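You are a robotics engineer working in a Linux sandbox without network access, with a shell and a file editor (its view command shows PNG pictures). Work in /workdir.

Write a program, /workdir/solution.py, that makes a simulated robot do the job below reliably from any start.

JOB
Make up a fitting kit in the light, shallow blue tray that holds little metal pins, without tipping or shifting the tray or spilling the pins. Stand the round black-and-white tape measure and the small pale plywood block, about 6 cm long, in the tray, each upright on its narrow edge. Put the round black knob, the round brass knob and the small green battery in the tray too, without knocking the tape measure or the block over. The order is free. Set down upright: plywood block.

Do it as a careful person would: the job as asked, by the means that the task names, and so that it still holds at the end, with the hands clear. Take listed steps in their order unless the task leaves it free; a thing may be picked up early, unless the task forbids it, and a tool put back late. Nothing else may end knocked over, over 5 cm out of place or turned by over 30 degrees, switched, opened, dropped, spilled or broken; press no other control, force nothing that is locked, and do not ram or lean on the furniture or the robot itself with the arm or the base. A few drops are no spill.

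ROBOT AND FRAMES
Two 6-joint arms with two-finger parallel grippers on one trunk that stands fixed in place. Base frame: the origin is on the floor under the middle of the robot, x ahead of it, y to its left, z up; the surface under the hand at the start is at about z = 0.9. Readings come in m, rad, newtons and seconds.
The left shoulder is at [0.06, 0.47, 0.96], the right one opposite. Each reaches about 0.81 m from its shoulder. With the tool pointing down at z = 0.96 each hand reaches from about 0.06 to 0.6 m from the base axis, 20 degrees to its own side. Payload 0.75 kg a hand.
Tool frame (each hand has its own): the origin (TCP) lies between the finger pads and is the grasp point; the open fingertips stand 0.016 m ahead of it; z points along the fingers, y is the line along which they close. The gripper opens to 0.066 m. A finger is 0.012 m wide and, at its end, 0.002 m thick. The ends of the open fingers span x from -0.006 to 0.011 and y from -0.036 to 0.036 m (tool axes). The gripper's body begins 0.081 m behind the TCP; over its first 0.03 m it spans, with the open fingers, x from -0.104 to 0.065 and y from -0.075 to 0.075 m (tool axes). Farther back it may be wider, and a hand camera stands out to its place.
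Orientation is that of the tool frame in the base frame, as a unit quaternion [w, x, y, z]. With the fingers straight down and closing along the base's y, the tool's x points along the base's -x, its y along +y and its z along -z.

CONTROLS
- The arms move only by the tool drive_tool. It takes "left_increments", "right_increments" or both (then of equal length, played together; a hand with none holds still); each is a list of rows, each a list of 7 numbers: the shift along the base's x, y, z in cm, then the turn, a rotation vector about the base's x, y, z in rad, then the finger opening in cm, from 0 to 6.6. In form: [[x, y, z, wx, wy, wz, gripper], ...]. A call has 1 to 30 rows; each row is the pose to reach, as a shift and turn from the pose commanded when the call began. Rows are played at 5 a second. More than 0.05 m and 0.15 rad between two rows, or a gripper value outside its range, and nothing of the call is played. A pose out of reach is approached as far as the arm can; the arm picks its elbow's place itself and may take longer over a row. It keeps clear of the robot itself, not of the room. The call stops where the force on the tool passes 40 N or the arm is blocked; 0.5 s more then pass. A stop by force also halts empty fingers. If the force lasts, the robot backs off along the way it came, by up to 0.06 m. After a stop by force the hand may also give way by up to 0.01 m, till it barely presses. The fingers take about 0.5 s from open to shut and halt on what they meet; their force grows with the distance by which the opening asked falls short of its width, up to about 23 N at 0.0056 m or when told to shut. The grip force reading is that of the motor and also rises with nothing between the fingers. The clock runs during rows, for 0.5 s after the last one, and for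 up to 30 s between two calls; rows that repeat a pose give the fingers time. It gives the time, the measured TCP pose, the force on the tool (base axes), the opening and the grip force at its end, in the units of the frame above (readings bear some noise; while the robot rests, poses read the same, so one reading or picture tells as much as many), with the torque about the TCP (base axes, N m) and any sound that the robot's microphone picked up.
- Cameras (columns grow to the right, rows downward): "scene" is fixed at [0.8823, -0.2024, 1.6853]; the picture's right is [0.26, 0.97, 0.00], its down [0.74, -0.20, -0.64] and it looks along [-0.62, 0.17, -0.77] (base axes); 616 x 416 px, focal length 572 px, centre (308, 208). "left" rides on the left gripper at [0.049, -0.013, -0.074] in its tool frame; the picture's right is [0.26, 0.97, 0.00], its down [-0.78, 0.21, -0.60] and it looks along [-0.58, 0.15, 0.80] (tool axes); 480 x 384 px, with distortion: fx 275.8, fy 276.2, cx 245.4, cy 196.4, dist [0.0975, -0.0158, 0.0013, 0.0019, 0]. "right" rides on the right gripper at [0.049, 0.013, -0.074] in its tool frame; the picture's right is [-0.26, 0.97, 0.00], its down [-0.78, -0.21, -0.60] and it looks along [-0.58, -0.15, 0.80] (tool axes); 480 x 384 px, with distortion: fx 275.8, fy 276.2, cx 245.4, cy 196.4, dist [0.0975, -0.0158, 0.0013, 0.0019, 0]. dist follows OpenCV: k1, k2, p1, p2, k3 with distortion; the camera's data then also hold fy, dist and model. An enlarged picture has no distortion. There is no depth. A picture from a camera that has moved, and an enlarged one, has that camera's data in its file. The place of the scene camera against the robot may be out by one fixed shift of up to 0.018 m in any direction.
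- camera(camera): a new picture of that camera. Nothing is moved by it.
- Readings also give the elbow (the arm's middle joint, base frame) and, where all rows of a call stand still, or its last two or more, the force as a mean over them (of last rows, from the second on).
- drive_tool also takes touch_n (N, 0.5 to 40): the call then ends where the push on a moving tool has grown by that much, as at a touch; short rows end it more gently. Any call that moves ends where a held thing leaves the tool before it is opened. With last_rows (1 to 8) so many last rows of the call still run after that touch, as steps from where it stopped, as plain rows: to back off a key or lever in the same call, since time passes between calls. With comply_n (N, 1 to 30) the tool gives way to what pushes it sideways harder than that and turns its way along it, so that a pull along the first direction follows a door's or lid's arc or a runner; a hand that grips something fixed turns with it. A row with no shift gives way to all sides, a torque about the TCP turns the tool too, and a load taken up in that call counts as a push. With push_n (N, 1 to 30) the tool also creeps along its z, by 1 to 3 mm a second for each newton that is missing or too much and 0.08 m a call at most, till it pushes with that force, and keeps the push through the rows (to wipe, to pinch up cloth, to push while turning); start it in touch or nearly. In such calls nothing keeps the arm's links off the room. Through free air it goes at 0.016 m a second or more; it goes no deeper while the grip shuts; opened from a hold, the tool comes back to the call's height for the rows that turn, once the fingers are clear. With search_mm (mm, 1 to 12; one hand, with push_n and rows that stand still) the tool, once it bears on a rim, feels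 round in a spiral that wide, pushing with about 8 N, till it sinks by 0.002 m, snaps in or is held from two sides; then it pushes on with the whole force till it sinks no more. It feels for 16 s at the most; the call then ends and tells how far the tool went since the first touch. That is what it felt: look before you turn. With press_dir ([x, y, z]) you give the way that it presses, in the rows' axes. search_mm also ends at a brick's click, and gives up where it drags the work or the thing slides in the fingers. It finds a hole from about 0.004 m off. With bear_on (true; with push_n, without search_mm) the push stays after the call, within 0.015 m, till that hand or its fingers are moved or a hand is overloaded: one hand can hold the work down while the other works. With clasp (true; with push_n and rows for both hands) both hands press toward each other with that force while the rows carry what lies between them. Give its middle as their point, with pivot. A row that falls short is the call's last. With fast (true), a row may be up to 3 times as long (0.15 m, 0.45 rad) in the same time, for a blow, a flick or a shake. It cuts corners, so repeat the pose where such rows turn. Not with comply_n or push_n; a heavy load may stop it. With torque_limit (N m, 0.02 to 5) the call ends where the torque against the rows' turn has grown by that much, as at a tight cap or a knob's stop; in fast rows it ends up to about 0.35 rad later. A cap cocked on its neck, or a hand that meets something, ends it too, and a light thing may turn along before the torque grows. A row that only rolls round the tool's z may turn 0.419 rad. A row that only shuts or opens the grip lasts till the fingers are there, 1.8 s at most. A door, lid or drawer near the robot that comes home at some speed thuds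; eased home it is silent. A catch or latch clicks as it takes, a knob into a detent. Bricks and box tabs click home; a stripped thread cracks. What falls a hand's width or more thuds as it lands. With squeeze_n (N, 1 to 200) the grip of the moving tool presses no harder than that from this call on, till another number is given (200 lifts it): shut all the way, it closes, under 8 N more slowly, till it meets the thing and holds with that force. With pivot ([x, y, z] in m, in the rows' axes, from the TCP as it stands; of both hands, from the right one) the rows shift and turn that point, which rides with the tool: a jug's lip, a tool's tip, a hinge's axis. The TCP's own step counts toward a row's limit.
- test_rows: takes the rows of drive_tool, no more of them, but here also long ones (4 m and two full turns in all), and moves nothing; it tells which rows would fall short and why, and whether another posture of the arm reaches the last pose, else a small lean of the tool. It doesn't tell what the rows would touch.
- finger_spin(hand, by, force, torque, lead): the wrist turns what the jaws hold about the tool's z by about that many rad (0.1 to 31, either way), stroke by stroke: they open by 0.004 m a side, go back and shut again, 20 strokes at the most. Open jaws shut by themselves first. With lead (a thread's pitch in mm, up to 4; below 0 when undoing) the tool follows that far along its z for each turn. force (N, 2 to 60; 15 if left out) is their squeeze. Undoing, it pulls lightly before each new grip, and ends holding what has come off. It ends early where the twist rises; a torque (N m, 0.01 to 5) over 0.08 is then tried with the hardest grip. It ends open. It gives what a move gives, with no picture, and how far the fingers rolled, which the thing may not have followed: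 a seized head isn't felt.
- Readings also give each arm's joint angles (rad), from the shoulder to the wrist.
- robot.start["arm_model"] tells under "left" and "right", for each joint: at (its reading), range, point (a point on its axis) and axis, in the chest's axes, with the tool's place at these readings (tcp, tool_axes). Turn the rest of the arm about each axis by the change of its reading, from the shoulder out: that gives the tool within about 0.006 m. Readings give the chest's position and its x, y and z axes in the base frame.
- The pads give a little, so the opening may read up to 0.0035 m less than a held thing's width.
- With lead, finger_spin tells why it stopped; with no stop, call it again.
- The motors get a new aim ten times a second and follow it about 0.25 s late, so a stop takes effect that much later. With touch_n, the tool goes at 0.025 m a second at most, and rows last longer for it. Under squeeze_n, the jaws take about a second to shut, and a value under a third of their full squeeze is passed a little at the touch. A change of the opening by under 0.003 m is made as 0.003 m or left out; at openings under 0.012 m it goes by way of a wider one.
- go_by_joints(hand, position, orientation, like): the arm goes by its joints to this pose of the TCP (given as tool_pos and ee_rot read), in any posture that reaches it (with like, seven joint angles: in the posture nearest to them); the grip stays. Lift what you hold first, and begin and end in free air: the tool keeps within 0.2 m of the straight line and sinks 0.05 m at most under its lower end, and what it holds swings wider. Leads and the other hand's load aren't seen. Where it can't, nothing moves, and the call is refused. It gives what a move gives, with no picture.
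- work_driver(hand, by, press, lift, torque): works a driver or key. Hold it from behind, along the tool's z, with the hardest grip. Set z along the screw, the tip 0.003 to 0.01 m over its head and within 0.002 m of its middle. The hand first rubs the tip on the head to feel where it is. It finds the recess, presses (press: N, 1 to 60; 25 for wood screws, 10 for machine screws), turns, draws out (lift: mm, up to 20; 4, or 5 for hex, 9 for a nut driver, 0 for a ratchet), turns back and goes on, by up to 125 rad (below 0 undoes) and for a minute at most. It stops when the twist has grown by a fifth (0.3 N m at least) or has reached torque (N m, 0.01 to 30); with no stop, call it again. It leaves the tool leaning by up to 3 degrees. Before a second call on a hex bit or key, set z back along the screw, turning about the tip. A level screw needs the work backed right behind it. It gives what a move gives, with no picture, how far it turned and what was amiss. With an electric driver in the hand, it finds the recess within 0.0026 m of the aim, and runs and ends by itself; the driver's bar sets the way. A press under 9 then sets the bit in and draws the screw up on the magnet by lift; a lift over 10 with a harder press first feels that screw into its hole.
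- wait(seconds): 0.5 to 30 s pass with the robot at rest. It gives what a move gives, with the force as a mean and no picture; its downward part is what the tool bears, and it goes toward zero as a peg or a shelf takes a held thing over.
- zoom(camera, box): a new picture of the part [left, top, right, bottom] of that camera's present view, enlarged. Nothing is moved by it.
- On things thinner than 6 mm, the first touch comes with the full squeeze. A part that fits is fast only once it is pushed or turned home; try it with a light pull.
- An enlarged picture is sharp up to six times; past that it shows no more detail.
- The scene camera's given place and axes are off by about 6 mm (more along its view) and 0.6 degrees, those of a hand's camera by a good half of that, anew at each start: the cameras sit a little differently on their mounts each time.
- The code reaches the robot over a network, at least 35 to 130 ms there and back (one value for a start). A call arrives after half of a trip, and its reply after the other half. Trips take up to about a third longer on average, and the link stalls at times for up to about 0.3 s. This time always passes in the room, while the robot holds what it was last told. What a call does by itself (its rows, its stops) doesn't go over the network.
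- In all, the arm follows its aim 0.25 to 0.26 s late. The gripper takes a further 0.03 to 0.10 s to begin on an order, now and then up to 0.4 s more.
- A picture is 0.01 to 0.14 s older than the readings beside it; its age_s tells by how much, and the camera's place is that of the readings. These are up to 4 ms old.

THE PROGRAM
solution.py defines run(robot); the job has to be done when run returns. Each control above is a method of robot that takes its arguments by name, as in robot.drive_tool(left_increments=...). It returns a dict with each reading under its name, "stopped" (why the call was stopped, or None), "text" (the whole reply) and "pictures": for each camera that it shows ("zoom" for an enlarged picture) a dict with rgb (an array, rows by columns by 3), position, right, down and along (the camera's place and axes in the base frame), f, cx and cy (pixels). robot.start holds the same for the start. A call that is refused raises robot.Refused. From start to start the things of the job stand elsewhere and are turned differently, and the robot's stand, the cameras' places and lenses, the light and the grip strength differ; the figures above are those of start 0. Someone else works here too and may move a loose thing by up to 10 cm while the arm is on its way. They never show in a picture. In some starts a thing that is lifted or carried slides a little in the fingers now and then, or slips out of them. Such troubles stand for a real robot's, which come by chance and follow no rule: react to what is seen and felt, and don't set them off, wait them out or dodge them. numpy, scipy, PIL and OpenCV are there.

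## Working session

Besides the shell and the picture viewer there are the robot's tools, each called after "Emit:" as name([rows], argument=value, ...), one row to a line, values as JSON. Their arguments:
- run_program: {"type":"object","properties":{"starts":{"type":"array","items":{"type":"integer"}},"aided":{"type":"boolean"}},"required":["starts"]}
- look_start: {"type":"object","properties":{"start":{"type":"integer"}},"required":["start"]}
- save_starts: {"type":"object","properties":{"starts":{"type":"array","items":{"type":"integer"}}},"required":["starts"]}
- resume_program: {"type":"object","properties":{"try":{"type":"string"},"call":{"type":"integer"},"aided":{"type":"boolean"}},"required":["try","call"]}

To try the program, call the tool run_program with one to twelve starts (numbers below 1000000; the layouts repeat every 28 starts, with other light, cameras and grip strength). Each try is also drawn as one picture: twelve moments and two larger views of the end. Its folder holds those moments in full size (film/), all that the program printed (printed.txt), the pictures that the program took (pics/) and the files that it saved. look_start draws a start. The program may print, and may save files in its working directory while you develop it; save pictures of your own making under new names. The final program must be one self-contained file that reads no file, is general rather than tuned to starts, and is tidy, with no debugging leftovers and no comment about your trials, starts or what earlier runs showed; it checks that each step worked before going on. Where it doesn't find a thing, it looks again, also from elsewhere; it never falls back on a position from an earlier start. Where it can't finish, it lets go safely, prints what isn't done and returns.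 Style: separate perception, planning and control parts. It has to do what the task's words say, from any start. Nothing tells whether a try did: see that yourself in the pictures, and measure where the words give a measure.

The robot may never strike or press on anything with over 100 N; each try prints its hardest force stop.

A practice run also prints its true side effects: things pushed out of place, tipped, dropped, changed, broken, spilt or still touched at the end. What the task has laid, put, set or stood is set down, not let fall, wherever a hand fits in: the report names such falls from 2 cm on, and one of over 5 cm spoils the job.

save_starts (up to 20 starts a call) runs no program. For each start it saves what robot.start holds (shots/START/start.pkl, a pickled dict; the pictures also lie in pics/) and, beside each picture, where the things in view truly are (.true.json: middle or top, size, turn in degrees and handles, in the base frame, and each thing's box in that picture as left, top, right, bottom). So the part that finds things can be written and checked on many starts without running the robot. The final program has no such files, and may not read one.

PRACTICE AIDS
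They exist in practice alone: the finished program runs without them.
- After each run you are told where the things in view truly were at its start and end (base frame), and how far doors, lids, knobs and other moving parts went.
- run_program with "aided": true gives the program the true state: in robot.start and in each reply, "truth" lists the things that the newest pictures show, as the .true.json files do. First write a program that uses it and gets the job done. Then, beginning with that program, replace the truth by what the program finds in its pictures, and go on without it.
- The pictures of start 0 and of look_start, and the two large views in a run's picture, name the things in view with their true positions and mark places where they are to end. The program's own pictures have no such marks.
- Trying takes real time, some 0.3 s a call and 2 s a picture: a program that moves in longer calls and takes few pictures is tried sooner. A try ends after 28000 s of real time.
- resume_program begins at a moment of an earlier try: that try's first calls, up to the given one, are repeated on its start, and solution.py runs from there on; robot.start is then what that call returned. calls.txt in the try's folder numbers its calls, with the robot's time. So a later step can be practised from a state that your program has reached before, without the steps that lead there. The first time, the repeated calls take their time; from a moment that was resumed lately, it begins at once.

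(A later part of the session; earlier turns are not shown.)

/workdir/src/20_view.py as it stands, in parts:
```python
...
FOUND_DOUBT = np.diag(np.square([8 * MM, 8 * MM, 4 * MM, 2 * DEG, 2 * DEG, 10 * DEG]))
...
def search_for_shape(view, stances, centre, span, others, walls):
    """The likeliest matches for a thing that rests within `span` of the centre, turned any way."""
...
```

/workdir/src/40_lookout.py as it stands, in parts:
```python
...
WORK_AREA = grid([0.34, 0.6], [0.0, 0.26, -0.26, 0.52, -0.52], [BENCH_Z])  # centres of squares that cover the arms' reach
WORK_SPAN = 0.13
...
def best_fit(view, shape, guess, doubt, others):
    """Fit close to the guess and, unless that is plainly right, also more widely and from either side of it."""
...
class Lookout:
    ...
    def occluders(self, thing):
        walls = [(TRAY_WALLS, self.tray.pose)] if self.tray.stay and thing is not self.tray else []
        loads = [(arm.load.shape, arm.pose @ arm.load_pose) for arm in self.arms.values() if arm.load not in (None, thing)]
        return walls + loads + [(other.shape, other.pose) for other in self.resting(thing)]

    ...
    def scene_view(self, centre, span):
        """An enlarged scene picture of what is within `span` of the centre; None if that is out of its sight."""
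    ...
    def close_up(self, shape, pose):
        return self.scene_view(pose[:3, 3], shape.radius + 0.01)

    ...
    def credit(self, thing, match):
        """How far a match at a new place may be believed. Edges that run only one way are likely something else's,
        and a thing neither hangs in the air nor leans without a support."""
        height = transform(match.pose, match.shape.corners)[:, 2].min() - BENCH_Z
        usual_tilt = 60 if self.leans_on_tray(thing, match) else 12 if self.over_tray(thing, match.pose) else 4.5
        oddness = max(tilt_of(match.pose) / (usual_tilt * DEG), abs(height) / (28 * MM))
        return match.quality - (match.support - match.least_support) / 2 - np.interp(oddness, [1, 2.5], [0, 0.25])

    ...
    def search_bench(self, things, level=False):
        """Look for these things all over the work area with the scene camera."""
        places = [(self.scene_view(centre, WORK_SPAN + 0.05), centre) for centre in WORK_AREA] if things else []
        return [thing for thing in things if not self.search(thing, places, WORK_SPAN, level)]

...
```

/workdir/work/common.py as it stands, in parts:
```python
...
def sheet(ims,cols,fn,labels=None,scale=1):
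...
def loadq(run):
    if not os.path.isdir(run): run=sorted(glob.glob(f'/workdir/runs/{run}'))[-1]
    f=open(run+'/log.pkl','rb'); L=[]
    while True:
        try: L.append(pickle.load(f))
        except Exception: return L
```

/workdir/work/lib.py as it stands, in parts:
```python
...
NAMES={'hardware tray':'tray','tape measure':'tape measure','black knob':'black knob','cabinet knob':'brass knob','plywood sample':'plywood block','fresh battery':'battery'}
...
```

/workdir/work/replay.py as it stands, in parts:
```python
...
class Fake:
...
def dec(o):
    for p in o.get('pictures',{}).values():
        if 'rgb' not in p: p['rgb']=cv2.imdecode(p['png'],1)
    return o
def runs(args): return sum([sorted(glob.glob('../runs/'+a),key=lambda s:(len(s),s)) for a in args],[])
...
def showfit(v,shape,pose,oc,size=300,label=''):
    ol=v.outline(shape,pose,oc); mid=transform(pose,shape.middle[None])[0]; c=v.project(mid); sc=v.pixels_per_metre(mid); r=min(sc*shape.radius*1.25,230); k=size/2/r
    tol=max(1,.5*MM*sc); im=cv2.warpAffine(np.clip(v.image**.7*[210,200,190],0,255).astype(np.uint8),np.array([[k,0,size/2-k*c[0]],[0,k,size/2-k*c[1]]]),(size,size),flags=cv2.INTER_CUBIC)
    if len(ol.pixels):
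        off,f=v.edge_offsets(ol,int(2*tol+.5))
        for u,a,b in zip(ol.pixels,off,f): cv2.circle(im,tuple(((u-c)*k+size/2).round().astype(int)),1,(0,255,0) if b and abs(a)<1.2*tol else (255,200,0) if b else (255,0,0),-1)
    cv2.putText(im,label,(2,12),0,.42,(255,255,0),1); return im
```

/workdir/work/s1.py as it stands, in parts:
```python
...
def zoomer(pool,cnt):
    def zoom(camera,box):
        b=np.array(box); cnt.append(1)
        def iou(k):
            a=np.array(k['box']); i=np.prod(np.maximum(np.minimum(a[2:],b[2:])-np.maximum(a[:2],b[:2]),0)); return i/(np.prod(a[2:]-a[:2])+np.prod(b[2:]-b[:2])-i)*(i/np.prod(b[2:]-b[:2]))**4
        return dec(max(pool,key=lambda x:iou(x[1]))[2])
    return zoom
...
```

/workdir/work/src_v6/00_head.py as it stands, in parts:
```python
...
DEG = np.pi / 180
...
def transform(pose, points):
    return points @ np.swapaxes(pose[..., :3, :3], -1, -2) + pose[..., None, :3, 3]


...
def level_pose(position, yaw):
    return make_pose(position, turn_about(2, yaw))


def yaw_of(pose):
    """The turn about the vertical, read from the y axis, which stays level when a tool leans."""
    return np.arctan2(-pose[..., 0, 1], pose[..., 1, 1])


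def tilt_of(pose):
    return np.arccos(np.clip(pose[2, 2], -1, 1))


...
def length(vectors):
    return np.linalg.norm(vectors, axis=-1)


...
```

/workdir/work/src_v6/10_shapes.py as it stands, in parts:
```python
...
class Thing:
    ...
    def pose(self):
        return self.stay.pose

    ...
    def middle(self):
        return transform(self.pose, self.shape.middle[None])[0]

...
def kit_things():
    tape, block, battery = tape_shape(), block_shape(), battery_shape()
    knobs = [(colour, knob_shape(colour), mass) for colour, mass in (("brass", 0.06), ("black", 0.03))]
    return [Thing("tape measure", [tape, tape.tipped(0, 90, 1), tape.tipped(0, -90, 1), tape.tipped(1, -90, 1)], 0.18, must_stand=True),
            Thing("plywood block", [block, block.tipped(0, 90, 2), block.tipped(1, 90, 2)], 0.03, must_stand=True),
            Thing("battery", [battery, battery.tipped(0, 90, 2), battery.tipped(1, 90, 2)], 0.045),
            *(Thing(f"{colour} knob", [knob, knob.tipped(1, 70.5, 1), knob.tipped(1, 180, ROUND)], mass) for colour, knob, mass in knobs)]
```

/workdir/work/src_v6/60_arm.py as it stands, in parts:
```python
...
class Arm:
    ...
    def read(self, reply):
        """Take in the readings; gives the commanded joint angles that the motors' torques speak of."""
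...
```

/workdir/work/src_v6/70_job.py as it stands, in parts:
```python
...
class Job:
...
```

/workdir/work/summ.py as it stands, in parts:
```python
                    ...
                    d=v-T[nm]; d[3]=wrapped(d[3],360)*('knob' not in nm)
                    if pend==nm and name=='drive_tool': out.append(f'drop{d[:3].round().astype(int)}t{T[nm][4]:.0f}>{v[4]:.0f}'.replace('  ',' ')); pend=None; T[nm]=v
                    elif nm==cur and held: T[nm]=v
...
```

Emit:
run_program(starts=[302,293,294,296,297,298,299,300,303,304], aided=true)

```text
start 302: the program ran to its end; ended at 541 s after 345 calls; force stops 2, the hardest at 40 N; side effects: none; picture: runs/019_start302/film.png
truly, at the start (base frame, m): tape measure middle [0.482, -0.316, 0.933], turned -54.0 degrees; hardware tray top [0.544, -0.032, 0.903], turned 170.0 degrees; plywood sample middle [0.497, 0.112, 0.925], turned 124.0 degrees; fresh battery middle [0.402, 0.271, 0.908], turned 124.0 degrees; hardware tray middle [0.544, -0.032, 0.917], turned 172.0 degrees; black knob middle [0.461, -0.196, 0.916], turned -166.0 degrees; cabinet knob middle [0.365, -0.355, 0.916], turned 42.0 degrees; shelf pin middle [0.489, 0.021, 0.906], turned -162.0 degrees; shelf pin middle [0.484, -0.007, 0.906], turned 172.0 degrees; shelf pin middle [0.523, 0.015, 0.906], turned -171.0 degrees; shelf pin middle [0.518, -0.012, 0.906], turned -164.0 degrees; shelf pin middle [0.557, 0.009, 0.906], turned -174.0 degrees; shelf pin middle [0.552, -0.018, 0.906], turned -164.0 degrees; shelf pin middle [0.591, 0.004, 0.906], turned 166.0 degrees; shelf pin middle [0.586, -0.024, 0.906], turned 145.0 degrees; shelf pin middle [0.581, -0.052, 0.906], turned 167.0 degrees
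truly, at the end (base frame, m): tape measure middle [0.489, -0.048, 0.937], turned 174.0 degrees; hardware tray top [0.545, -0.031, 0.903], turned 170.0 degrees; plywood sample middle [0.555, -0.055, 0.929], turned 45.0 degrees; fresh battery middle [0.491, -0.006, 0.917], turned -11.0 degrees; hardware tray middle [0.545, -0.031, 0.917], turned 172.0 degrees; black knob middle [0.54, -0.001, 0.92], turned -104.0 degrees; cabinet knob middle [0.601, -0.013, 0.92], turned 113.0 degrees; face frame rail middle [0.51, -0.725, 0.909], turned -90.0 degrees; face frame rail middle [0.51, -0.8, 0.909], turned -90.0 degrees; wood screw middle [0.647, -0.51, 0.927], slid to 0.0 (shut 0.0, open 0.014); wood screw middle [0.645, -0.39, 0.927], slid to 0.0 (shut 0.0, open 0.014)
truly, parts that move: wood screw slides from 0 (shut) to 14 (open) mm: 0 at the start, 0 to 0 on the way, 0 at the end
The kit is complete.
real 972 cpu 79
end tilt 0

start 293: the program ran to its end; ended at 135 s after 102 calls; force stops 0; side effects: none; picture: runs/019_start293/film.png
truly, at the start (base frame, m): tape measure middle [0.524, -0.152, 0.933], turned 20.0 degrees; hardware tray top [0.515, -0.002, 0.903], turned -160.0 degrees; plywood sample middle [0.392, 0.221, 0.925], turned -76.0 degrees; fresh battery middle [0.326, 0.335, 0.908], turned -88.0 degrees; hardware tray middle [0.515, -0.002, 0.917], turned -158.0 degrees; black knob middle [0.307, -0.059, 0.916], turned 86.0 degrees; cabinet knob middle [0.406, -0.327, 0.916], turned -112.0 degrees; shelf pin middle [0.441, 0.017, 0.906], turned -132.0 degrees; shelf pin middle [0.45, -0.009, 0.906], turned -158.0 degrees; face frame rail middle [0.46, -0.725, 0.909], turned -90.0 degrees; shelf pin middle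 [0.473, 0.029, 0.906], turned -142.0 degrees; shelf pin middle [0.483, 0.002, 0.906], turned -134.0 degrees; shelf pin middle [0.506, 0.04, 0.906], turned -144.0 degrees; face frame rail middle [0.46, -0.8, 0.909], turned -90.0 degrees; shelf pin middle [0.515, 0.014, 0.906], turned -134.0 degrees; shelf pin middle [0.538, 0.052, 0.906], turned -165.0 degrees
truly, at the end (base frame, m): tape measure middle [0.524, -0.152, 0.933], turned 20.0 degrees; hardware tray top [0.509, 0.014, 0.903], turned -165.0 degrees; plywood sample middle [0.464, 0.016, 0.931], turned 179.0 degrees; fresh battery middle [0.326, 0.335, 0.908], turned -88.0 degrees; hardware tray middle [0.509, 0.014, 0.917], turned -163.0 degrees; black knob middle [0.307, -0.059, 0.916], turned 86.0 degrees; cabinet knob middle [0.406, -0.327, 0.916], turned -112.0 degrees; face frame rail middle [0.46, -0.725, 0.909], turned -90.0 degrees; face frame rail middle [0.46, -0.8, 0.909], turned -90.0 degrees; wood screw middle [0.597, -0.51, 0.927], slid to 0.0 (shut 0.0, open 0.014); wood screw middle [0.595, -0.39, 0.927], slid to 0.0 (shut 0.0, open 0.014); drawer side middle [0.595, -0.39, 0.913], turned 91.0 degrees
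truly, parts that move: wood screw slides from 0 (shut) to 14 (open) mm: 0 at the start, 0 to 0 on the way, 0 at the end
dropping at -4
Setback: the plywood block slipped out of the fingers.
Not done: tape measure, battery, brass knob, black knob.
real 280 cpu 26
end tilt 5

start 294: the program ran to its end; ended at 289 s after 221 calls; force stops 0; side effects: ply sample tipped; picture: runs/019_start294/film.png
truly, at the start (base frame, m): tape measure middle [0.331, -0.272, 0.933], turned 39.0 degrees; hardware tray top [0.393, -0.119, 0.903], turned 168.0 degrees; plywood sample middle [0.478, 0.187, 0.925], turned -151.0 degrees; fresh battery middle [0.347, 0.194, 0.908], turned -59.0 degrees; hardware tray middle [0.393, -0.119, 0.917], turned 170.0 degrees; black knob middle [0.406, -0.328, 0.916], turned 158.0 degrees; cabinet knob middle [0.445, -0.407, 0.916], turned -149.0 degrees; shelf pin middle [0.334, -0.091, 0.906], turned 170.0 degrees; shelf pin middle [0.34, -0.064, 0.906], turned -164.0 degrees; shelf pin middle [0.368, -0.098, 0.906], turned -166.0 degrees; shelf pin middle [0.374, -0.071, 0.906], turned -173.0 degrees; shelf pin middle [0.402, -0.105, 0.906], turned -166.0 degrees; shelf pin middle [0.43, -0.14, 0.906], turned 165.0 degrees; shelf pin middle [0.407, -0.078, 0.906], turned -176.0 degrees; shelf pin middle [0.435, -0.112, 0.906], turned 143.0 degrees; shelf pin middle [0.464, -0.147, 0.906], turned 166.0 degrees
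truly, at the end (base frame, m): tape measure middle [0.331, -0.272, 0.933], turned 39.0 degrees; hardware tray top [0.393, -0.119, 0.903], turned 168.0 degrees; plywood sample middle [0.34, -0.131, 0.929], turned -122.0 degrees; fresh battery middle [0.347, 0.194, 0.908], turned -59.0 degrees; hardware tray middle [0.393, -0.119, 0.917], turned 170.0 degrees; black knob middle [0.406, -0.328, 0.916], turned 158.0 degrees; cabinet knob middle [0.445, -0.407, 0.916], turned -149.0 degrees; small drawer front middle [0.4, 0.69, 0.909], turned 180.0 degrees; face frame rail middle [0.46, -0.725, 0.909], turned -90.0 degrees; face frame rail middle [0.46, -0.8, 0.909], turned -90.0 degrees; wood screw middle [0.597, -0.51, 0.927], slid to 0.0 (shut 0.0, open 0.014); drawer side middle [0.595, -0.39, 0.913], turned 91.0 degrees
truly, parts that move: wood screw slides from 0 (shut) to 14 (open) mm: 0 at the start, 0 to 0 on the way, 0 at the end
dropping at -7
Setback: the plywood block slipped out of the fingers.
Not done: tape measure, battery, brass knob, black knob.
real 556 cpu 43
end tilt 180

start 296: the program ran to its end; ended at 333 s after 264 calls; force stops 0; side effects: none; picture: runs/019_start296/film.png
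truly, at the start (base frame, m): tape measure middle [0.583, -0.267, 0.933], turned 91.0 degrees; hardware tray top [0.52, 0.048, 0.903], turned -108.0 degrees; plywood sample middle [0.544, 0.238, 0.925], turned -27.0 degrees; fresh battery middle [0.567, 0.355, 0.908], turned -125.0 degrees; hardware tray middle [0.52, 0.048, 0.917], turned -106.0 degrees; black knob middle [0.519, -0.232, 0.916], turned 89.0 degrees; cabinet knob middle [0.416, -0.237, 0.916], turned -113.0 degrees; shelf pin middle [0.47, 0.034, 0.906], turned -90.0 degrees; shelf pin middle [0.481, 0.067, 0.906], turned -92.0 degrees; shelf pin middle [0.459, 0.001, 0.906], turned -80.0 degrees; shelf pin middle [0.492, 0.1, 0.906], turned -113.0 degrees; shelf pin middle [0.503, 0.132, 0.906], turned -131.0 degrees; shelf pin middle [0.497, 0.025, 0.906], turned -83.0 degrees; shelf pin middle [0.508, 0.058, 0.906], turned -82.0 degrees; shelf pin middle [0.486, -0.007, 0.906], turned -107.0 degrees; shelf pin middle [0.518, 0.091, 0.906], turned -134.0 degrees
truly, at the end (base frame, m): tape measure middle [0.583, -0.267, 0.933], turned 91.0 degrees; hardware tray top [0.521, 0.048, 0.903], turned -109.0 degrees; plywood sample middle [0.533, 0.012, 0.929], turned 27.0 degrees; fresh battery middle [0.567, 0.355, 0.908], turned -125.0 degrees; hardware tray middle [0.521, 0.048, 0.917], turned -107.0 degrees; black knob middle [0.519, -0.232, 0.916], turned 89.0 degrees; cabinet knob middle [0.416, -0.237, 0.916], turned -113.0 degrees; face frame rail middle [0.56, -0.675, 0.909], turned -90.0 degrees; face frame rail middle [0.56, -0.75, 0.909], turned -90.0 degrees
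dropping at 1
Setback: the plywood block slipped out of the fingers.
Not done: tape measure, battery, brass knob, black knob.
real 629 cpu 40
end tilt 0

start 297: the program ran to its end; ended at 454 s after 346 calls; force stops 0; side effects: none; picture: runs/019_start297/film.png
truly, at the start (base frame, m): tape measure middle [0.367, -0.152, 0.933], turned -82.0 degrees; hardware tray top [0.407, 0.104, 0.903], turned 173.0 degrees; plywood sample middle [0.457, 0.233, 0.925], turned -107.0 degrees; fresh battery middle [0.497, 0.424, 0.908], turned -162.0 degrees; hardware tray middle [0.407, 0.104, 0.917], turned 175.0 degrees; black knob middle [0.364, -0.232, 0.916], turned 33.0 degrees; cabinet knob middle [0.524, -0.338, 0.916], turned -141.0 degrees; shelf pin middle [0.346, 0.127, 0.906], turned 174.0 degrees; shelf pin middle [0.35, 0.155, 0.906], turned -159.0 degrees; shelf pin middle [0.38, 0.123, 0.906], turned -162.0 degrees; shelf pin middle [0.384, 0.15, 0.906], turned -169.0 degrees; shelf pin middle [0.415, 0.118, 0.906], turned -161.0 degrees; shelf pin middle [0.418, 0.146, 0.906], turned -171.0 degrees; shelf pin middle [0.445, 0.086, 0.906], turned 170.0 degrees; shelf pin middle [0.449, 0.114, 0.906], turned 147.0 degrees; shelf pin middle [0.452, 0.142, 0.906], turned 168.0 degrees
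truly, at the end (base frame, m): tape measure middle [0.367, -0.152, 0.933], turned -82.0 degrees; hardware tray top [0.407, 0.104, 0.903], turned 173.0 degrees; plywood sample middle [0.368, 0.086, 0.929], turned 87.0 degrees; fresh battery middle [0.497, 0.424, 0.908], turned -162.0 degrees; hardware tray middle [0.407, 0.104, 0.917], turned 175.0 degrees; black knob middle [0.364, -0.232, 0.916], turned 33.0 degrees; cabinet knob middle [0.524, -0.338, 0.916], turned -141.0 degrees; small drawer front middle [0.45, 0.74, 0.909], turned 180.0 degrees; face frame rail middle [0.51, -0.675, 0.909], turned -90.0 degrees; face frame rail middle [0.51, -0.75, 0.909], turned -90.0 degrees; wood screw middle [0.647, -0.46, 0.927], slid to 0.0 (shut 0.0, open 0.014)
truly, parts that move: wood screw slides from 0 (shut) to 14 (open) mm: 0 at the start, 0 to 0 on the way, 0 at the end
Setback: the tape measure is no longer where it was.
dropping at 0
Setback: the plywood block slipped out of the fingers.
Not done: tape measure, battery, brass knob, black knob.
real 828 cpu 95
end tilt 0

start 298: the program ran to its end; ended at 262 s after 211 calls; force stops 0; side effects: none; picture: runs/019_start298/film.png
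truly, at the start (base frame, m): tape measure middle [0.436, -0.166, 0.933], turned -118.0 degrees; hardware tray top [0.466, 0.0, 0.903], turned 9.0 degrees; plywood sample middle [0.516, 0.144, 0.925], turned 28.0 degrees; fresh battery middle [0.405, 0.259, 0.908], turned -7.0 degrees; hardware tray middle [0.466, 0.0, 0.917], turned 11.0 degrees; black knob middle [0.311, -0.228, 0.916], turned -74.0 degrees; cabinet knob middle [0.371, -0.336, 0.916], turned 143.0 degrees; shelf pin middle [0.39, 0.001, 0.906], turned 7.0 degrees; shelf pin middle [0.399, -0.054, 0.906], turned -13.0 degrees; shelf pin middle [0.394, -0.026, 0.906], turned 8.0 degrees; shelf pin middle [0.424, 0.007, 0.906], turned 6.0 degrees; shelf pin middle [0.429, -0.021, 0.906], turned -17.0 degrees; shelf pin middle [0.433, -0.049, 0.906], turned 4.0 degrees; shelf pin middle [0.463, -0.016, 0.906], turned 35.0 degrees; shelf pin middle [0.467, -0.043, 0.906], turned 25.0 degrees; shelf pin middle [0.497, -0.01, 0.906], turned 35.0 degrees
truly, at the end (base frame, m): tape measure middle [0.436, -0.166, 0.933], turned -118.0 degrees; hardware tray top [0.466, 0.0, 0.903], turned 9.0 degrees; plywood sample middle [0.464, 0.02, 0.929], turned 57.0 degrees; fresh battery middle [0.405, 0.259, 0.908], turned -7.0 degrees; hardware tray middle [0.466, 0.0, 0.917], turned 11.0 degrees; black knob middle [0.311, -0.228, 0.916], turned -74.0 degrees; cabinet knob middle [0.371, -0.336, 0.916], turned 143.0 degrees; face frame rail middle [0.46, -0.675, 0.909], turned -90.0 degrees; face frame rail middle [0.46, -0.75, 0.909], turned -90.0 degrees; wood screw middle [0.597, -0.46, 0.927], slid to 0.0 (shut 0.0, open 0.014); wood screw middle [0.595, -0.34, 0.927], slid to 0.0 (shut 0.0, open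 0.014); drawer side middle [0.595, -0.34, 0.913], turned 91.0 degrees
truly, parts that move: wood screw slides from 0 (shut) to 14 (open) mm: 0 at the start, 0 to 0 on the way, 0 at the end
dropping at -6
Setback: the plywood block slipped out of the fingers.
Not done: tape measure, battery, brass knob, black knob.
real 494 cpu 36
end tilt 0

start 299: the program ran to its end; ended at 131 s after 106 calls; force stops 0; side effects: ply sample tipped; ply sample was dropped, not set down; picture: runs/019_start299/film.png
truly, at the start (base frame, m): tape measure middle [0.468, -0.356, 0.933], turned 100.0 degrees; hardware tray top [0.541, -0.034, 0.903], turned -20.0 degrees; plywood sample middle [0.531, 0.121, 0.925], turned -168.0 degrees; fresh battery middle [0.519, 0.357, 0.908], turned 19.0 degrees; hardware tray middle [0.541, -0.034, 0.917], turned -18.0 degrees; black knob middle [0.412, -0.271, 0.916], turned 158.0 degrees; cabinet knob middle [0.447, -0.188, 0.916], turned -56.0 degrees; shelf pin middle [0.466, -0.022, 0.906], turned -21.0 degrees; shelf pin middle [0.475, 0.004, 0.906], turned -22.0 degrees; shelf pin middle [0.456, -0.049, 0.906], turned -43.0 degrees; shelf pin middle [0.498, -0.034, 0.906], turned -46.0 degrees; shelf pin middle [0.508, -0.008, 0.906], turned -23.0 degrees; shelf pin middle [0.488, -0.06, 0.906], turned -25.0 degrees; shelf pin middle [0.53, -0.046, 0.906], turned 6.0 degrees; shelf pin middle [0.521, -0.072, 0.906], turned -4.0 degrees; shelf pin middle [0.563, -0.058, 0.906], turned 5.0 degrees
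truly, at the end (base frame, m): tape measure middle [0.468, -0.356, 0.933], turned 100.0 degrees; hardware tray top [0.541, -0.034, 0.903], turned -20.0 degrees; plywood sample middle [0.556, -0.005, 0.927], turned -108.0 degrees; fresh battery middle [0.519, 0.357, 0.908], turned 19.0 degrees; hardware tray middle [0.541, -0.034, 0.917], turned -18.0 degrees; black knob middle [0.412, -0.271, 0.916], turned 158.0 degrees; cabinet knob middle [0.447, -0.188, 0.916], turned -56.0 degrees; face frame rail middle [0.51, -0.725, 0.909], turned -90.0 degrees; face frame rail middle [0.51, -0.8, 0.909], turned -90.0 degrees; wood screw middle [0.647, -0.51, 0.927], slid to 0.0 (shut 0.0, open 0.014); wood screw middle [0.645, -0.39, 0.927], slid to 0.0 (shut 0.0, open 0.014)
truly, parts that move: wood screw slides from 0 (shut) to 14 (open) mm: 0 at the start, 0 to 0 on the way, 0 at the end
dropping at -4
Setback: the plywood block slipped out of the fingers.
Not done: tape measure, plywood block, battery, brass knob, black knob.
real 275 cpu 23
end tilt 90

start 300: the program ran to its end; ended at 320 s after 269 calls; force stops 0; side effects: ply sample tipped; picture: runs/019_start300/film.png
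truly, at the start (base frame, m): tape measure middle [0.515, -0.068, 0.933], turned -166.0 degrees; hardware tray top [0.411, 0.109, 0.903], turned 15.0 degrees; plywood sample middle [0.413, 0.288, 0.925], turned -118.0 degrees; fresh battery middle [0.517, 0.404, 0.908], turned -128.0 degrees; hardware tray middle [0.411, 0.109, 0.917], turned 17.0 degrees; black knob middle [0.338, -0.106, 0.916], turned 164.0 degrees; cabinet knob middle [0.499, -0.279, 0.916], turned 76.0 degrees; shelf pin middle [0.335, 0.102, 0.906], turned 13.0 degrees; shelf pin middle [0.369, 0.111, 0.906], turned 12.0 degrees; shelf pin middle [0.343, 0.075, 0.906], turned 15.0 degrees; shelf pin middle [0.35, 0.048, 0.906], turned -7.0 degrees; shelf pin middle [0.376, 0.084, 0.906], turned -10.0 degrees; shelf pin middle [0.384, 0.057, 0.906], turned 11.0 degrees; shelf pin middle [0.443, 0.102, 0.906], turned 41.0 degrees; shelf pin middle [0.45, 0.075, 0.906], turned 34.0 degrees; shelf pin middle [0.476, 0.111, 0.906], turned 17.0 degrees
truly, at the end (base frame, m): tape measure middle [0.515, -0.068, 0.933], turned -166.0 degrees; plywood sample middle [0.449, 0.137, 0.929], turned -76.0 degrees; fresh battery middle [0.517, 0.404, 0.908], turned -128.0 degrees; hardware tray middle [0.411, 0.109, 0.917], turned 17.0 degrees; black knob middle [0.338, -0.106, 0.916], turned 164.0 degrees; cabinet knob middle [0.499, -0.279, 0.916], turned 76.0 degrees; face frame rail middle [0.51, -0.625, 0.909], turned -90.0 degrees; face frame rail middle [0.51, -0.7, 0.909], turned -90.0 degrees; wood screw middle [0.647, -0.41, 0.927], slid to 0.0 (shut 0.0, open 0.014)
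truly, parts that move: wood screw slides from 0 (shut) to 14 (open) mm: 0 at the start, 0 to 0 on the way, 0 at the end
dropping at 5
Setback: the plywood block slipped out of the fingers.
Not done: tape measure, battery, brass knob, black knob.
real 615 cpu 49
end tilt 180

start 303: the program ran to its end; ended at 326 s after 260 calls; force stops 0; side effects: ply sample tipped; picture: runs/019_start303/film.png
truly, at the start (base frame, m): tape measure middle [0.401, -0.15, 0.933], turned 98.0 degrees; hardware tray top [0.52, 0.084, 0.903], turned 166.0 degrees; plywood sample middle [0.5, 0.23, 0.925], turned -64.0 degrees; fresh battery middle [0.384, 0.258, 0.908], turned -10.0 degrees; hardware tray middle [0.52, 0.084, 0.917], turned 168.0 degrees; black knob middle [0.377, -0.042, 0.916], turned -151.0 degrees; cabinet knob middle [0.536, -0.115, 0.916], turned 64.0 degrees; shelf pin middle [0.469, 0.141, 0.906], turned -166.0 degrees; shelf pin middle [0.462, 0.114, 0.906], turned 167.0 degrees; shelf pin middle [0.503, 0.133, 0.906], turned -176.0 degrees; shelf pin middle [0.496, 0.106, 0.906], turned -169.0 degrees; shelf pin middle [0.536, 0.124, 0.906], turned -178.0 degrees; shelf pin middle [0.529, 0.097, 0.906], turned -168.0 degrees; shelf pin middle [0.57, 0.116, 0.906], turned 161.0 degrees; shelf pin middle [0.563, 0.089, 0.906], turned 140.0 degrees; shelf pin middle [0.556, 0.062, 0.906], turned 163.0 degrees
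truly, at the end (base frame, m): tape measure middle [0.401, -0.15, 0.933], turned 98.0 degrees; hardware tray top [0.52, 0.084, 0.903], turned 166.0 degrees; plywood sample middle [0.477, 0.071, 0.929], turned 70.0 degrees; fresh battery middle [0.384, 0.258, 0.908], turned -10.0 degrees; hardware tray middle [0.52, 0.084, 0.917], turned 168.0 degrees; black knob middle [0.377, -0.042, 0.916], turned -151.0 degrees; cabinet knob middle [0.536, -0.115, 0.916], turned 64.0 degrees; face frame rail middle [0.51, -0.675, 0.909], turned -90.0 degrees; face frame rail middle [0.51, -0.75, 0.909], turned -90.0 degrees; wood screw middle [0.647, -0.46, 0.927], slid to 0.0 (shut 0.0, open 0.014)
truly, parts that move: wood screw slides from 0 (shut) to 14 (open) mm: 0 at the start, 0 to 0 on the way, 0 at the end
dropping at 3
Setback: the plywood block slipped out of the fingers.
Not done: tape measure, battery, brass knob, black knob.
real 620 cpu 37
end tilt 180

start 304: the program ran to its end; ended at 388 s after 285 calls; force stops 0; side effects: ply sample tipped; picture: runs/019_start304/film.png
truly, at the start (base frame, m): tape measure middle [0.471, -0.199, 0.933], turned 20.0 degrees; hardware tray top [0.355, 0.05, 0.903], turned -153.0 degrees; plywood sample middle [0.401, 0.212, 0.925], turned -31.0 degrees; fresh battery middle [0.482, 0.383, 0.908], turned 26.0 degrees; hardware tray middle [0.355, 0.05, 0.917], turned -151.0 degrees; black knob middle [0.483, -0.122, 0.916], turned -49.0 degrees; cabinet knob middle [0.476, -0.331, 0.916], turned 126.0 degrees; shelf pin middle [0.279, 0.06, 0.906], turned -125.0 degrees; shelf pin middle [0.31, 0.075, 0.906], turned -135.0 degrees; shelf pin middle [0.341, 0.091, 0.906], turned -137.0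 degrees; shelf pin middle [0.292, 0.035, 0.906], turned -151.0 degrees; shelf pin middle [0.323, 0.05, 0.906], turned -127.0 degrees; shelf pin middle [0.353, 0.066, 0.906], turned -127.0 degrees; shelf pin middle [0.371, 0.107, 0.906], turned -157.0 degrees; shelf pin middle [0.384, 0.082, 0.906], turned -179.0 degrees; shelf pin middle [0.402, 0.122, 0.906], turned -175.0 degrees
truly, at the end (base frame, m): tape measure middle [0.471, -0.199, 0.933], turned 20.0 degrees; hardware tray top [0.355, 0.05, 0.903], turned -153.0 degrees; plywood sample middle [0.34, 0.018, 0.929], turned 98.0 degrees; fresh battery middle [0.482, 0.383, 0.908], turned 26.0 degrees; hardware tray middle [0.355, 0.05, 0.917], turned -151.0 degrees; black knob middle [0.483, -0.122, 0.916], turned -49.0 degrees; cabinet knob middle [0.476, -0.331, 0.916], turned 126.0 degrees; small drawer front middle [0.4, 0.74, 0.909], turned 180.0 degrees; face frame rail middle [0.46, -0.675, 0.909], turned -90.0 degrees; face frame rail middle [0.46, -0.75, 0.909], turned -90.0 degrees; oak block middle [0.62, 0.74, 0.932], turned -180.0 degrees; wood screw middle [0.595, -0.34, 0.927], slid to 0.0 (shut 0.0, open 0.014); drawer side middle [0.595, -0.34, 0.913], turned 91.0 degrees
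truly, parts that move: wood screw slides from 0 (shut) to 14 (open) mm: 0 at the start, 0 to 0 on the way, 0 at the end
dropping at 6
Setback: the plywood block slipped out of the fingers.
Setback: the plywood block is no longer where it was.
Not done: tape measure, battery, brass knob, black knob.
real 716 cpu 55
end tilt 180
```

```bash
cd /workdir/work; cat > d5.py <<'E'
from replay import *
ims=[]
for run in runs(sys.argv[1:]):
    L=loadq(run); n=-1; T={}; st=0; hist=[]
    for i,(name,k,o) in enumerate(L):
        n+=name!='note'
        for x in o.get('truth',[]):
            if x['name'] in NAMES and 'centre' in x: T[NAMES[x['name']]]=x
        b=T.get('plywood block')
        if name=='note' and k['tag']=='open' and k['to']==.06 and st==0: st=1; print(run[8:],n,'before',hist[-2],'open',hist[-1])
        if name=='drive_tool': hist.append([*(np.array(b['centre'])*1e3).round().astype(int).tolist(),b.get('yaw'),b.get('tilt',0),'tray',*(np.array(T['tray']['centre'][:2])*1e3).round().astype(int).tolist()])
        if name=='note' and k['tag']=='release' and st==1: st=2; print('   shut',hist[-1]); z=0
        if st==2 and name=='zoom':
            z+=1
            if z==1: im=cv2.resize(dec(o)['pictures']['zoom']['rgb'],(420,284)); cv2.putText(im,run[-3:],(3,14),0,.5,(255,255,0),1); ims.append(im)
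        if name=='note' and k['tag']=='track' and st==2:
            st=3; s,P,c=k['est']['plywood block']; sh=kit_things()[1].stances[s]; print('   rest',hist[-1],'est',s,c,(transform(P,sh.middle[None])[0]*1e3).round(),round(tilt_of(P)/DEG))
while len(ims)%3: ims.append(ims[0]*0)
cv2.imwrite('p.png',np.vstack([np.hstack(ims[i:i+3]) for i in range(0,len(ims),3)])[...,::-1])
print(b)
E
python d5.py '019_*'; python summ.py '019_start29[4678]' '019_start30[034]' | grep -v "^Not done\|^real\|^Setback\|^dropping" | cut -c1-150
```

```text
019_start293 81 before [459, 41, 982, -106.0, 0, 'tray', 515, -2] open [460, 14, 944, -145.0, 48, 'tray', 515, -2]
   shut [464, 16, 931, 179.0, 5, 'tray', 509, 14]
   rest [464, 16, 931, 179.0, 5, 'tray', 509, 14] est 0 False [461.  42. 933.] 0
019_start294 90 before [374, -47, 982, -140.0, 0, 'tray', 393, -119] open [409, 52, 909, 36.0, 90, 'tray', 393, -119]
   shut [409, 52, 909, 36.0, 90, 'tray', 393, -119]
   rest [409, 52, 909, 36.0, 90, 'tray', 393, -119] est 1 True [410.  50. 907.] 0
019_start296 88 before [541, 137, 982, -82.0, 0, 'tray', 520, 48] open [551, 84, 918, 160.0, 95, 'tray', 521, 48]
   shut [551, 84, 918, 160.0, 95, 'tray', 521, 48]
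   rest [551, 84, 918, 160.0, 95, 'tray', 521, 48] est 1 True [554.  84. 912.] 8
019_start297 143 before [414, 163, 983, -102.0, 0, 'tray', 407, 104] open [408, 127, 918, 139.0, 90, 'tray', 407, 104]
   shut [408, 127, 918, 139.0, 90, 'tray', 407, 104]
   rest [408, 127, 918, 139.0, 90, 'tray', 407, 104] est 1 True [405. 128. 913.] 0
019_start298 87 before [487, 73, 984, 45.0, 0, 'tray', 466, 0] open [448, 174, 909, -20.0, 90, 'tray', 466, 0]
   shut [448, 174, 909, -20.0, 90, 'tray', 466, 0]
   rest [448, 174, 909, -20.0, 90, 'tray', 466, 0] est 1 True [446. 174. 908.] 1
019_start299 87 before [542, 33, 984, -152.0, 5, 'tray', 541, -34] open [556, -5, 927, -108.0, 90, 'tray', 541, -34]
   shut [556, -5, 927, -108.0, 90, 'tray', 541, -34]
   rest [556, -5, 927, -108.0, 90, 'tray', 541, -34] est 2 True [558.  -3. 925.] 59
019_start300 90 before [435, 173, 981, -83.0, 1, 'tray', 411, 109] open [443, 127, 913, -14.0, 90, 'tray', 411, 109]
   shut [443, 127, 913, -14.0, 90, 'tray', 411, 109]
   rest [443, 127, 913, -14.0, 90, 'tray', 411, 109] est 1 True [445. 126. 911.] 1
019_start303 80 before [485, 151, 986, -89.0, 0, 'tray', 520, 84] open [496, 102, 918, 62.0, 90, 'tray', 520, 84]
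   shut [496, 102, 918, 62.0, 90, 'tray', 520, 84]
   rest [496, 102, 918, 62.0, 90, 'tray', 520, 84] est 1 True [499. 105. 912.] 2
019_start304 84 before [373, 122, 982, 26.0, 1, 'tray', 355, 50] open [340, 27, 916, -69.0, 97, 'tray', 355, 50]
   shut [340, 27, 916, -69.0, 97, 'tray', 355, 50]
   rest [340, 27, 916, -69.0, 97, 'tray', 355, 50] est 1 True [342.  30. 911.] 7
{'name': 'plywood sample', 'centre': [0.34, 0.018, 0.929], 'size': [0.018, 0.06, 0.05], 'yaw': 98.0, 'tilt': 180, 'foot_top_z': [0.904, 0.954]}
019_start294 
   #68 ply l45 c[0.7] w16.9 drop[0 0 0]t90>90 -plys99 #101:search(ply,True,1) 
   #107 ply l55 STOPOVER c[0.7] -plyl119 #125:search(ply,False,1) #132:PLY[-1,1,0,148,0] w59.1 drop[0 0 0]t179>179 
   #168 ply r25 c[0.1] #184:PLY[2,1,0,0,0] w16.9 drop[0 0 0]t180>180
019_start296 
   #64 ply l40 c[1.1] w16.8 drop[0 0 0]t95>95 -plys97 #99:search(ply,True,1) 
   #105 ply l30 STOPOVER c[1.1] w60.1 drop[1 0 0]t92>92 #146:PLY[-1,0,-1,-180,-2] 
   #158 ply l55 STOPOVER c[1.1] #175:PLY[1,0,0,-92,0] w58.7 drop[0 0 0]t1>1 
   #210 ply l45 c[0.6] w16.8 drop[-1 -1 0]t0>0
019_start297 #73:search(tape,False,None) #78:search(tape,True,3) -tapes81 #85:search(tape,False,3) 
   #95 ply l5 c[0.0] -tapes99 -tapes106 #111:search(tape,False,3) 
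   #121 ply l5 c[0.0] -tapes125 w16.8 drop[0 0 0]t90>90 -tapes151 #156:search(tape,False,3) -plys157 #159:search(ply,True,1) 
   #168 ply l5 STOPOVER c[0.0] -tapes172 #184:PLY[0,0,0,93,0] w58.9 -tapes194 drop[0 0 0]t91>91 #206:PLY[0,1,0,-179,-1] -tapes211 #215:search(tape,Fal
   #225 ply l55 STOPOVER c[0.0] -tapes229 -plyl230 #241:PLY[0,0,0,-60,0] w58.9 -tapes252 drop[0 0 0]t1>1 -tapes269 #274:search(tape,False,3) 
   #284 ply l5 c[0.0] -tapes288 w16.8 -tapes311 drop[-1 0 0]t0>0 -tapes330 #334:search(tape,False,3)
019_start298 
   #65 ply l25 c[0.3] w16.8 drop[0 0 0]t90>90 -plys96 #98:search(ply,True,1) 
   #104 ply l55 STOPOVER c[0.3] #121:PLY[0,0,0,154,0] w58.8 drop[0 0 0]t0>0 
   #157 ply l25 c[0.3] w16.8 drop[0 0 0]t0>0
019_start300 
   #68 ply l5 c[0.0] w17.1 drop[0 0 0]t90>90 -plys99 #101:search(ply,True,1) 
   #107 ply l20 STOPOVER c[0.0] #122:PLY[1,0,0,169,0] #123:PLY[0,0,0,-6,0] #124:PLY[0,0,0,-2,0] #126:PLY[0,0,0,-3,0] #127:PLY[0,-1,0,-25,0] w49.0 drop
   #163 ply l55 STOPOVER c[0.0] #180:PLY[0,0,0,50,0] w58.9 drop[0 0 0]t180>180 
   #215 ply l5 c[0.0] w17.1 drop[0 0 0]t180>180
019_start303 
   #57 ply l20 c[0.1] w16.8 drop[0 0 0]t90>90 -plys89 #91:search(ply,True,1) 
   #97 ply l10 STOPOVER c[0.1] #117:PLY[1,-1,0,-117,0] w48.8 drop[0 0 0]t90>90 #140:PLY[0,0,0,179,0] 
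   #153 ply l55 STOPOVER c[0.1] #169:PLY[0,0,0,-106,0] w58.7 drop[0 1 0]t180>180 
   #204 ply l20 c[0.1] w16.8 drop[0 0 0]t180>180
019_start304 
   #61 ply l15 c[0.1] w16.8 drop[0 0 0]t97>97 -plys93 #95:search(ply,True,1) 
   #101 ply r20 STOPOVER c[0.1] #119:PLY[1,0,0,12,-1] w49.5 drop[0 0 0]t91>91 #140:PLY[0,2,-4,144,-1] 
   #153 ply r55 STOPOVER c[0.1] #166:search(ply,True,1) 
   #178 ply r55 STOPOVER c[0.1] #196:PLY[0,1,0,123,0] w58.9 drop[0 0 0]t180>180 
   #232 ply r25 c[0.2] w16.8 drop[0 0 0]t180>180
```

View /workdir/work/p.png

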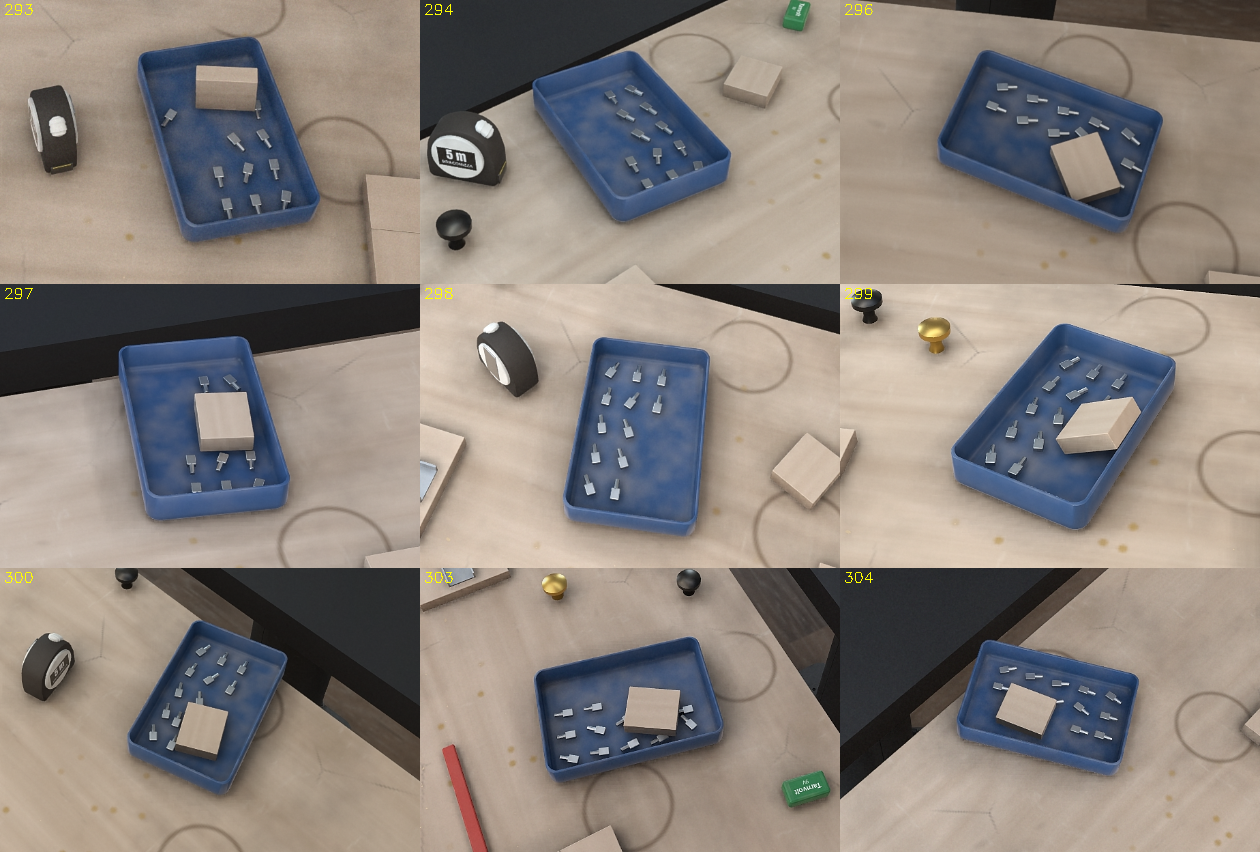

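```bash
cd /workdir/work; python ana.py ../runs/019_start297 0 95 search,confirm,truth 2>&1 | grep -v "confirm tray" | cut -c1-160 | head -40; cat s3.py; cat s1.py | head -40
```

```text
#13 search tray True (0, array([413.4, 116.5, 900. ]))
#19 search tape measure False None
#20 search plywood block True (0, array([464.9, 245.4, 900. ]))
#21 search battery True (0, array([506.8, 437.3, 900. ]))
#22 search brass knob True (0, array([ 529. , -330.3,  900. ]))
#23 search black knob True (0, array([ 369.6, -222.4,  900. ]))
#73 search tape measure False None
#78 search tape measure True (3, array([ 366.7, -161.9,  899.2]))
#81 confirm tape measure scene False
#81 confirm tape measure None None
#85 search tape measure False (3, array([ 366.7, -161.9,  899.2]))
#86 confirm plywood block scene True
#86 confirm plywood block None None
#87 confirm battery scene True
#87 confirm battery None None
#88 confirm brass knob scene True
#88 confirm brass knob None None
#89 confirm black knob scene True
#89 confirm black knob None None
#91 confirm tape measure right True
from s1 import *
ims=[]
L=loadq('../runs/011_start50'); r=Fake(dec(L[0][2])); job=Job(r); lk=job.lookout; C=[x for x in L if x[0]!='note']; cnt=[]
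print([x[0][0] for x in C[:32]])
i=[x[0] for x in C].index('zoom'); j=i+[x[0] for x in C[i:]].index('drive_tool')
for a in job.arms.values(): a.read(C[i-1][2])
r.zoom=zoomer(C[i:j],cnt); th=lk.things[1]
lk.search_bench([lk.tray,lk.things[0]],level=True); print(lk.tray.pose[:3,3]*1e3,yaw_of(lk.tray.pose)/DEG)
for c in WORK_AREA:
    v=lk.scene_view(c,WORK_SPAN+.05)
    if v:
        for m in search_for_shape(v,th.stances[:1],c,WORK_SPAN,lk.occluders(th)):
            if length(m.pose[:2,3]-[.493,.112])<.03: print(c,m.pose[:3,3]*1e3,round(m.quality,2),round(lk.credit(th,m),2)); ims.append(showfit(v,m.shape,m.pose,lk.occluders(th)))
ims.append(dec(C[21][2])['pictures']['zoom']['rgb'][::2,::2])
sheet(ims,6,'p.png')
import os; os.environ['OMP_NUM_THREADS']=os.environ['OPENBLAS_NUM_THREADS']='1'
from replay import *
cv2.setNumThreads(1)
def zoomer(pool,cnt):
    def zoom(camera,box):
        b=np.array(box); cnt.append(1)
        def iou(k):
            a=np.array(k['box']); i=np.prod(np.maximum(np.minimum(a[2:],b[2:])-np.maximum(a[:2],b[:2]),0)); return i/(np.prod(a[2:]-a[:2])+np.prod(b[2:]-b[:2])-i)*(i/np.prod(b[2:]-b[:2]))**4
        return dec(max(pool,key=lambda x:iou(x[1]))[2])
    return zoom
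def go(run):
    L=loadq(run); r=Fake(dec(L[0][2])); job=Job(r); lk=job.lookout; C=[x for x in L if x[0]!='note']; cnt=[]; T={}
    i=[x[0] for x in C].index('zoom'); j=i+[x[0] for x in C[i:]].index('drive_tool')
    for a in job.arms.values(): a.read(C[i-1][2])
    for x in C[:j]: T.update({NAMES[t['name']]:t for t in x[2].get('truth',[]) if t['name'] in NAMES and 'centre' in t})
    r.zoom=zoomer(C[i:j],cnt); t0=time.process_time(); W={}
    ex=lk.examine
    def examine(th,*a):
        o=ex(th,*a); W.setdefault(th.name,[]).append(round(float(o[0]),2)); return o
    lk.examine=examine
    miss=lk.search_bench([lk.tray,*lk.things],level=True)
    off=lk.tray.middle-T['tray']['centre']
    print(run[8:],[t.name for t in miss],[round(length(t.middle-off-T[t.name]['centre'])*1e3) for t in lk.resting()],len(cnt),round(time.process_time()-t0),*W.values(),flush=True)
if __name__=='__main__':
    import multiprocessing as mp
    with mp.Pool(2) as P: P.map(go,runs(sys.argv[1:]),1)
```

```bash
cd /workdir/work; cat > s5.py <<'E'
from s1 import *
ims=[]
L=loadq('../runs/019_start297'); r=Fake(dec(L[0][2])); job=Job(r); lk=job.lookout; C=[x for x in L if x[0]!='note']; cnt=[]
i=[x[0] for x in C].index('zoom'); j=i+[x[0] for x in C[i:]].index('drive_tool')
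for a in job.arms.values(): a.read(C[i-1][2])
r.zoom=zoomer(C[i:j]+[x for x in C[70:82] if x[0]=='zoom'],cnt); th=lk.things[0]
lk.search_bench([lk.tray],level=True)
for c in WORK_AREA:
    v=lk.scene_view(c,WORK_SPAN+.05)
    if v:
        for m in search_for_shape(v,th.stances[:1],c,WORK_SPAN,lk.occluders(th),[]):
            if length(m.pose[:2,3]-[.372,-.142])<.03:
                cu=lk.close_up(m.shape,m.pose); f=best_fit(cu,m.shape,m.pose,FOUND_DOUBT,lk.occluders(th))
                print(c,m.pose[:3,3]*1e3,round(yaw_of(m.pose)/DEG),round(m.quality,2),round(lk.credit(th,m),2),'->',f.pose[:3,3]*1e3,round(yaw_of(f.pose)/DEG),np.round([f.support,f.least_support,f.colour_share,f.share_in_view,lk.credit(th,f)],2).tolist())
                if len(ims)<5: ims.append(showfit(cu,f.shape,f.pose,lk.occluders(th),400))
f=best_fit(cu,th.stances[0],level_pose([.373,-.142,.9],-82*DEG),FOUND_DOUBT,lk.occluders(th)); print(f.pose[:3,3]*1e3,round(yaw_of(f.pose)/DEG),np.round([f.support,f.least_support,f.colour_share,f.share_in_view,lk.credit(th,f)],2).tolist())
ims.append(showfit(cu,f.shape,f.pose,lk.occluders(th),400))
sheet(ims,3,'p.png')
E
python s5.py
```

```text
[0.3 0.  0.9] [ 383.  -141.4  903.2] 96 0.47 0.41 -> [ 376.6 -142.2  901.3] 103 [0.57, 0.5, 0.87, 1.0, 0.43]
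[0.3 0.  0.9] [ 374.3 -142.3  900. ] 103 0.61 0.55 -> [ 375.7 -142.2  900.3] 103 [0.57, 0.5, 0.87, 1.0, 0.43]
[0.3 0.  0.9] [ 372.4 -140.8  898.2] -83 0.73 0.7 -> [ 368.2 -141.4  893.4] -82 [0.66, 0.65, 0.99, 1.0, 0.66]
[0.3 0.  0.9] [ 388.5 -137.4  902.4] -67 0.16 0.14 -> [ 368.2 -141.3  893.4] -82 [0.68, 0.67, 0.99, 1.0, 0.68]
[0.3 0.  0.9] [ 361.8 -128.2  900.2] -161 0.36 0.32 -> [ 347.  -127.2  897.6] -163 [0.36, 0.26, 0.76, 1.0, 0.1]
[0.3 0.  0.9] [ 378.5 -140.   896.4] -97 0.21 0.21 -> [ 367.8 -141.4  893.1] -82 [0.68, 0.67, 0.99, 1.0, 0.68]
[ 0.3 -0.3  0.9] [ 373.5 -141.   899.4] -83 0.72 0.69 -> [ 369.1 -141.4  894.4] -82 [0.68, 0.67, 0.99, 1.0, 0.67]
[ 0.3 -0.3  0.9] [ 374.7 -142.2  900.5] 103 0.63 0.58 -> [ 375.8 -142.2  900.4] 103 [0.57, 0.5, 0.87, 1.0, 0.43]
[ 0.3 -0.3  0.9] [ 375.1 -142.2  900.9] 103 0.63 0.58 -> [ 375.9 -142.2  900.5] 103 [0.57, 0.5, 0.87, 1.0, 0.43]
[ 0.3 -0.3  0.9] [ 372.7 -140.9  898.6] -83 0.72 0.69 -> [ 366.7 -141.3  891.9] -82 [0.68, 0.66, 0.99, 1.0, 0.67]
[ 0.3 -0.3  0.9] [ 376.5 -140.2  897.6] -114 0.3 0.22 -> [ 366.9 -141.4  892.1] -82 [0.67, 0.66, 0.99, 1.0, 0.66]
[ 0.3 -0.3  0.9] [ 375.9 -139.5  897.6] -76 0.45 0.31 -> [ 367.2 -141.4  892.4] -82 [0.67, 0.66, 0.99, 1.0, 0.66]
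[ 367.  -141.4  892.1] -82 [0.67, 0.66, 0.99, 1.0, 0.66]
```

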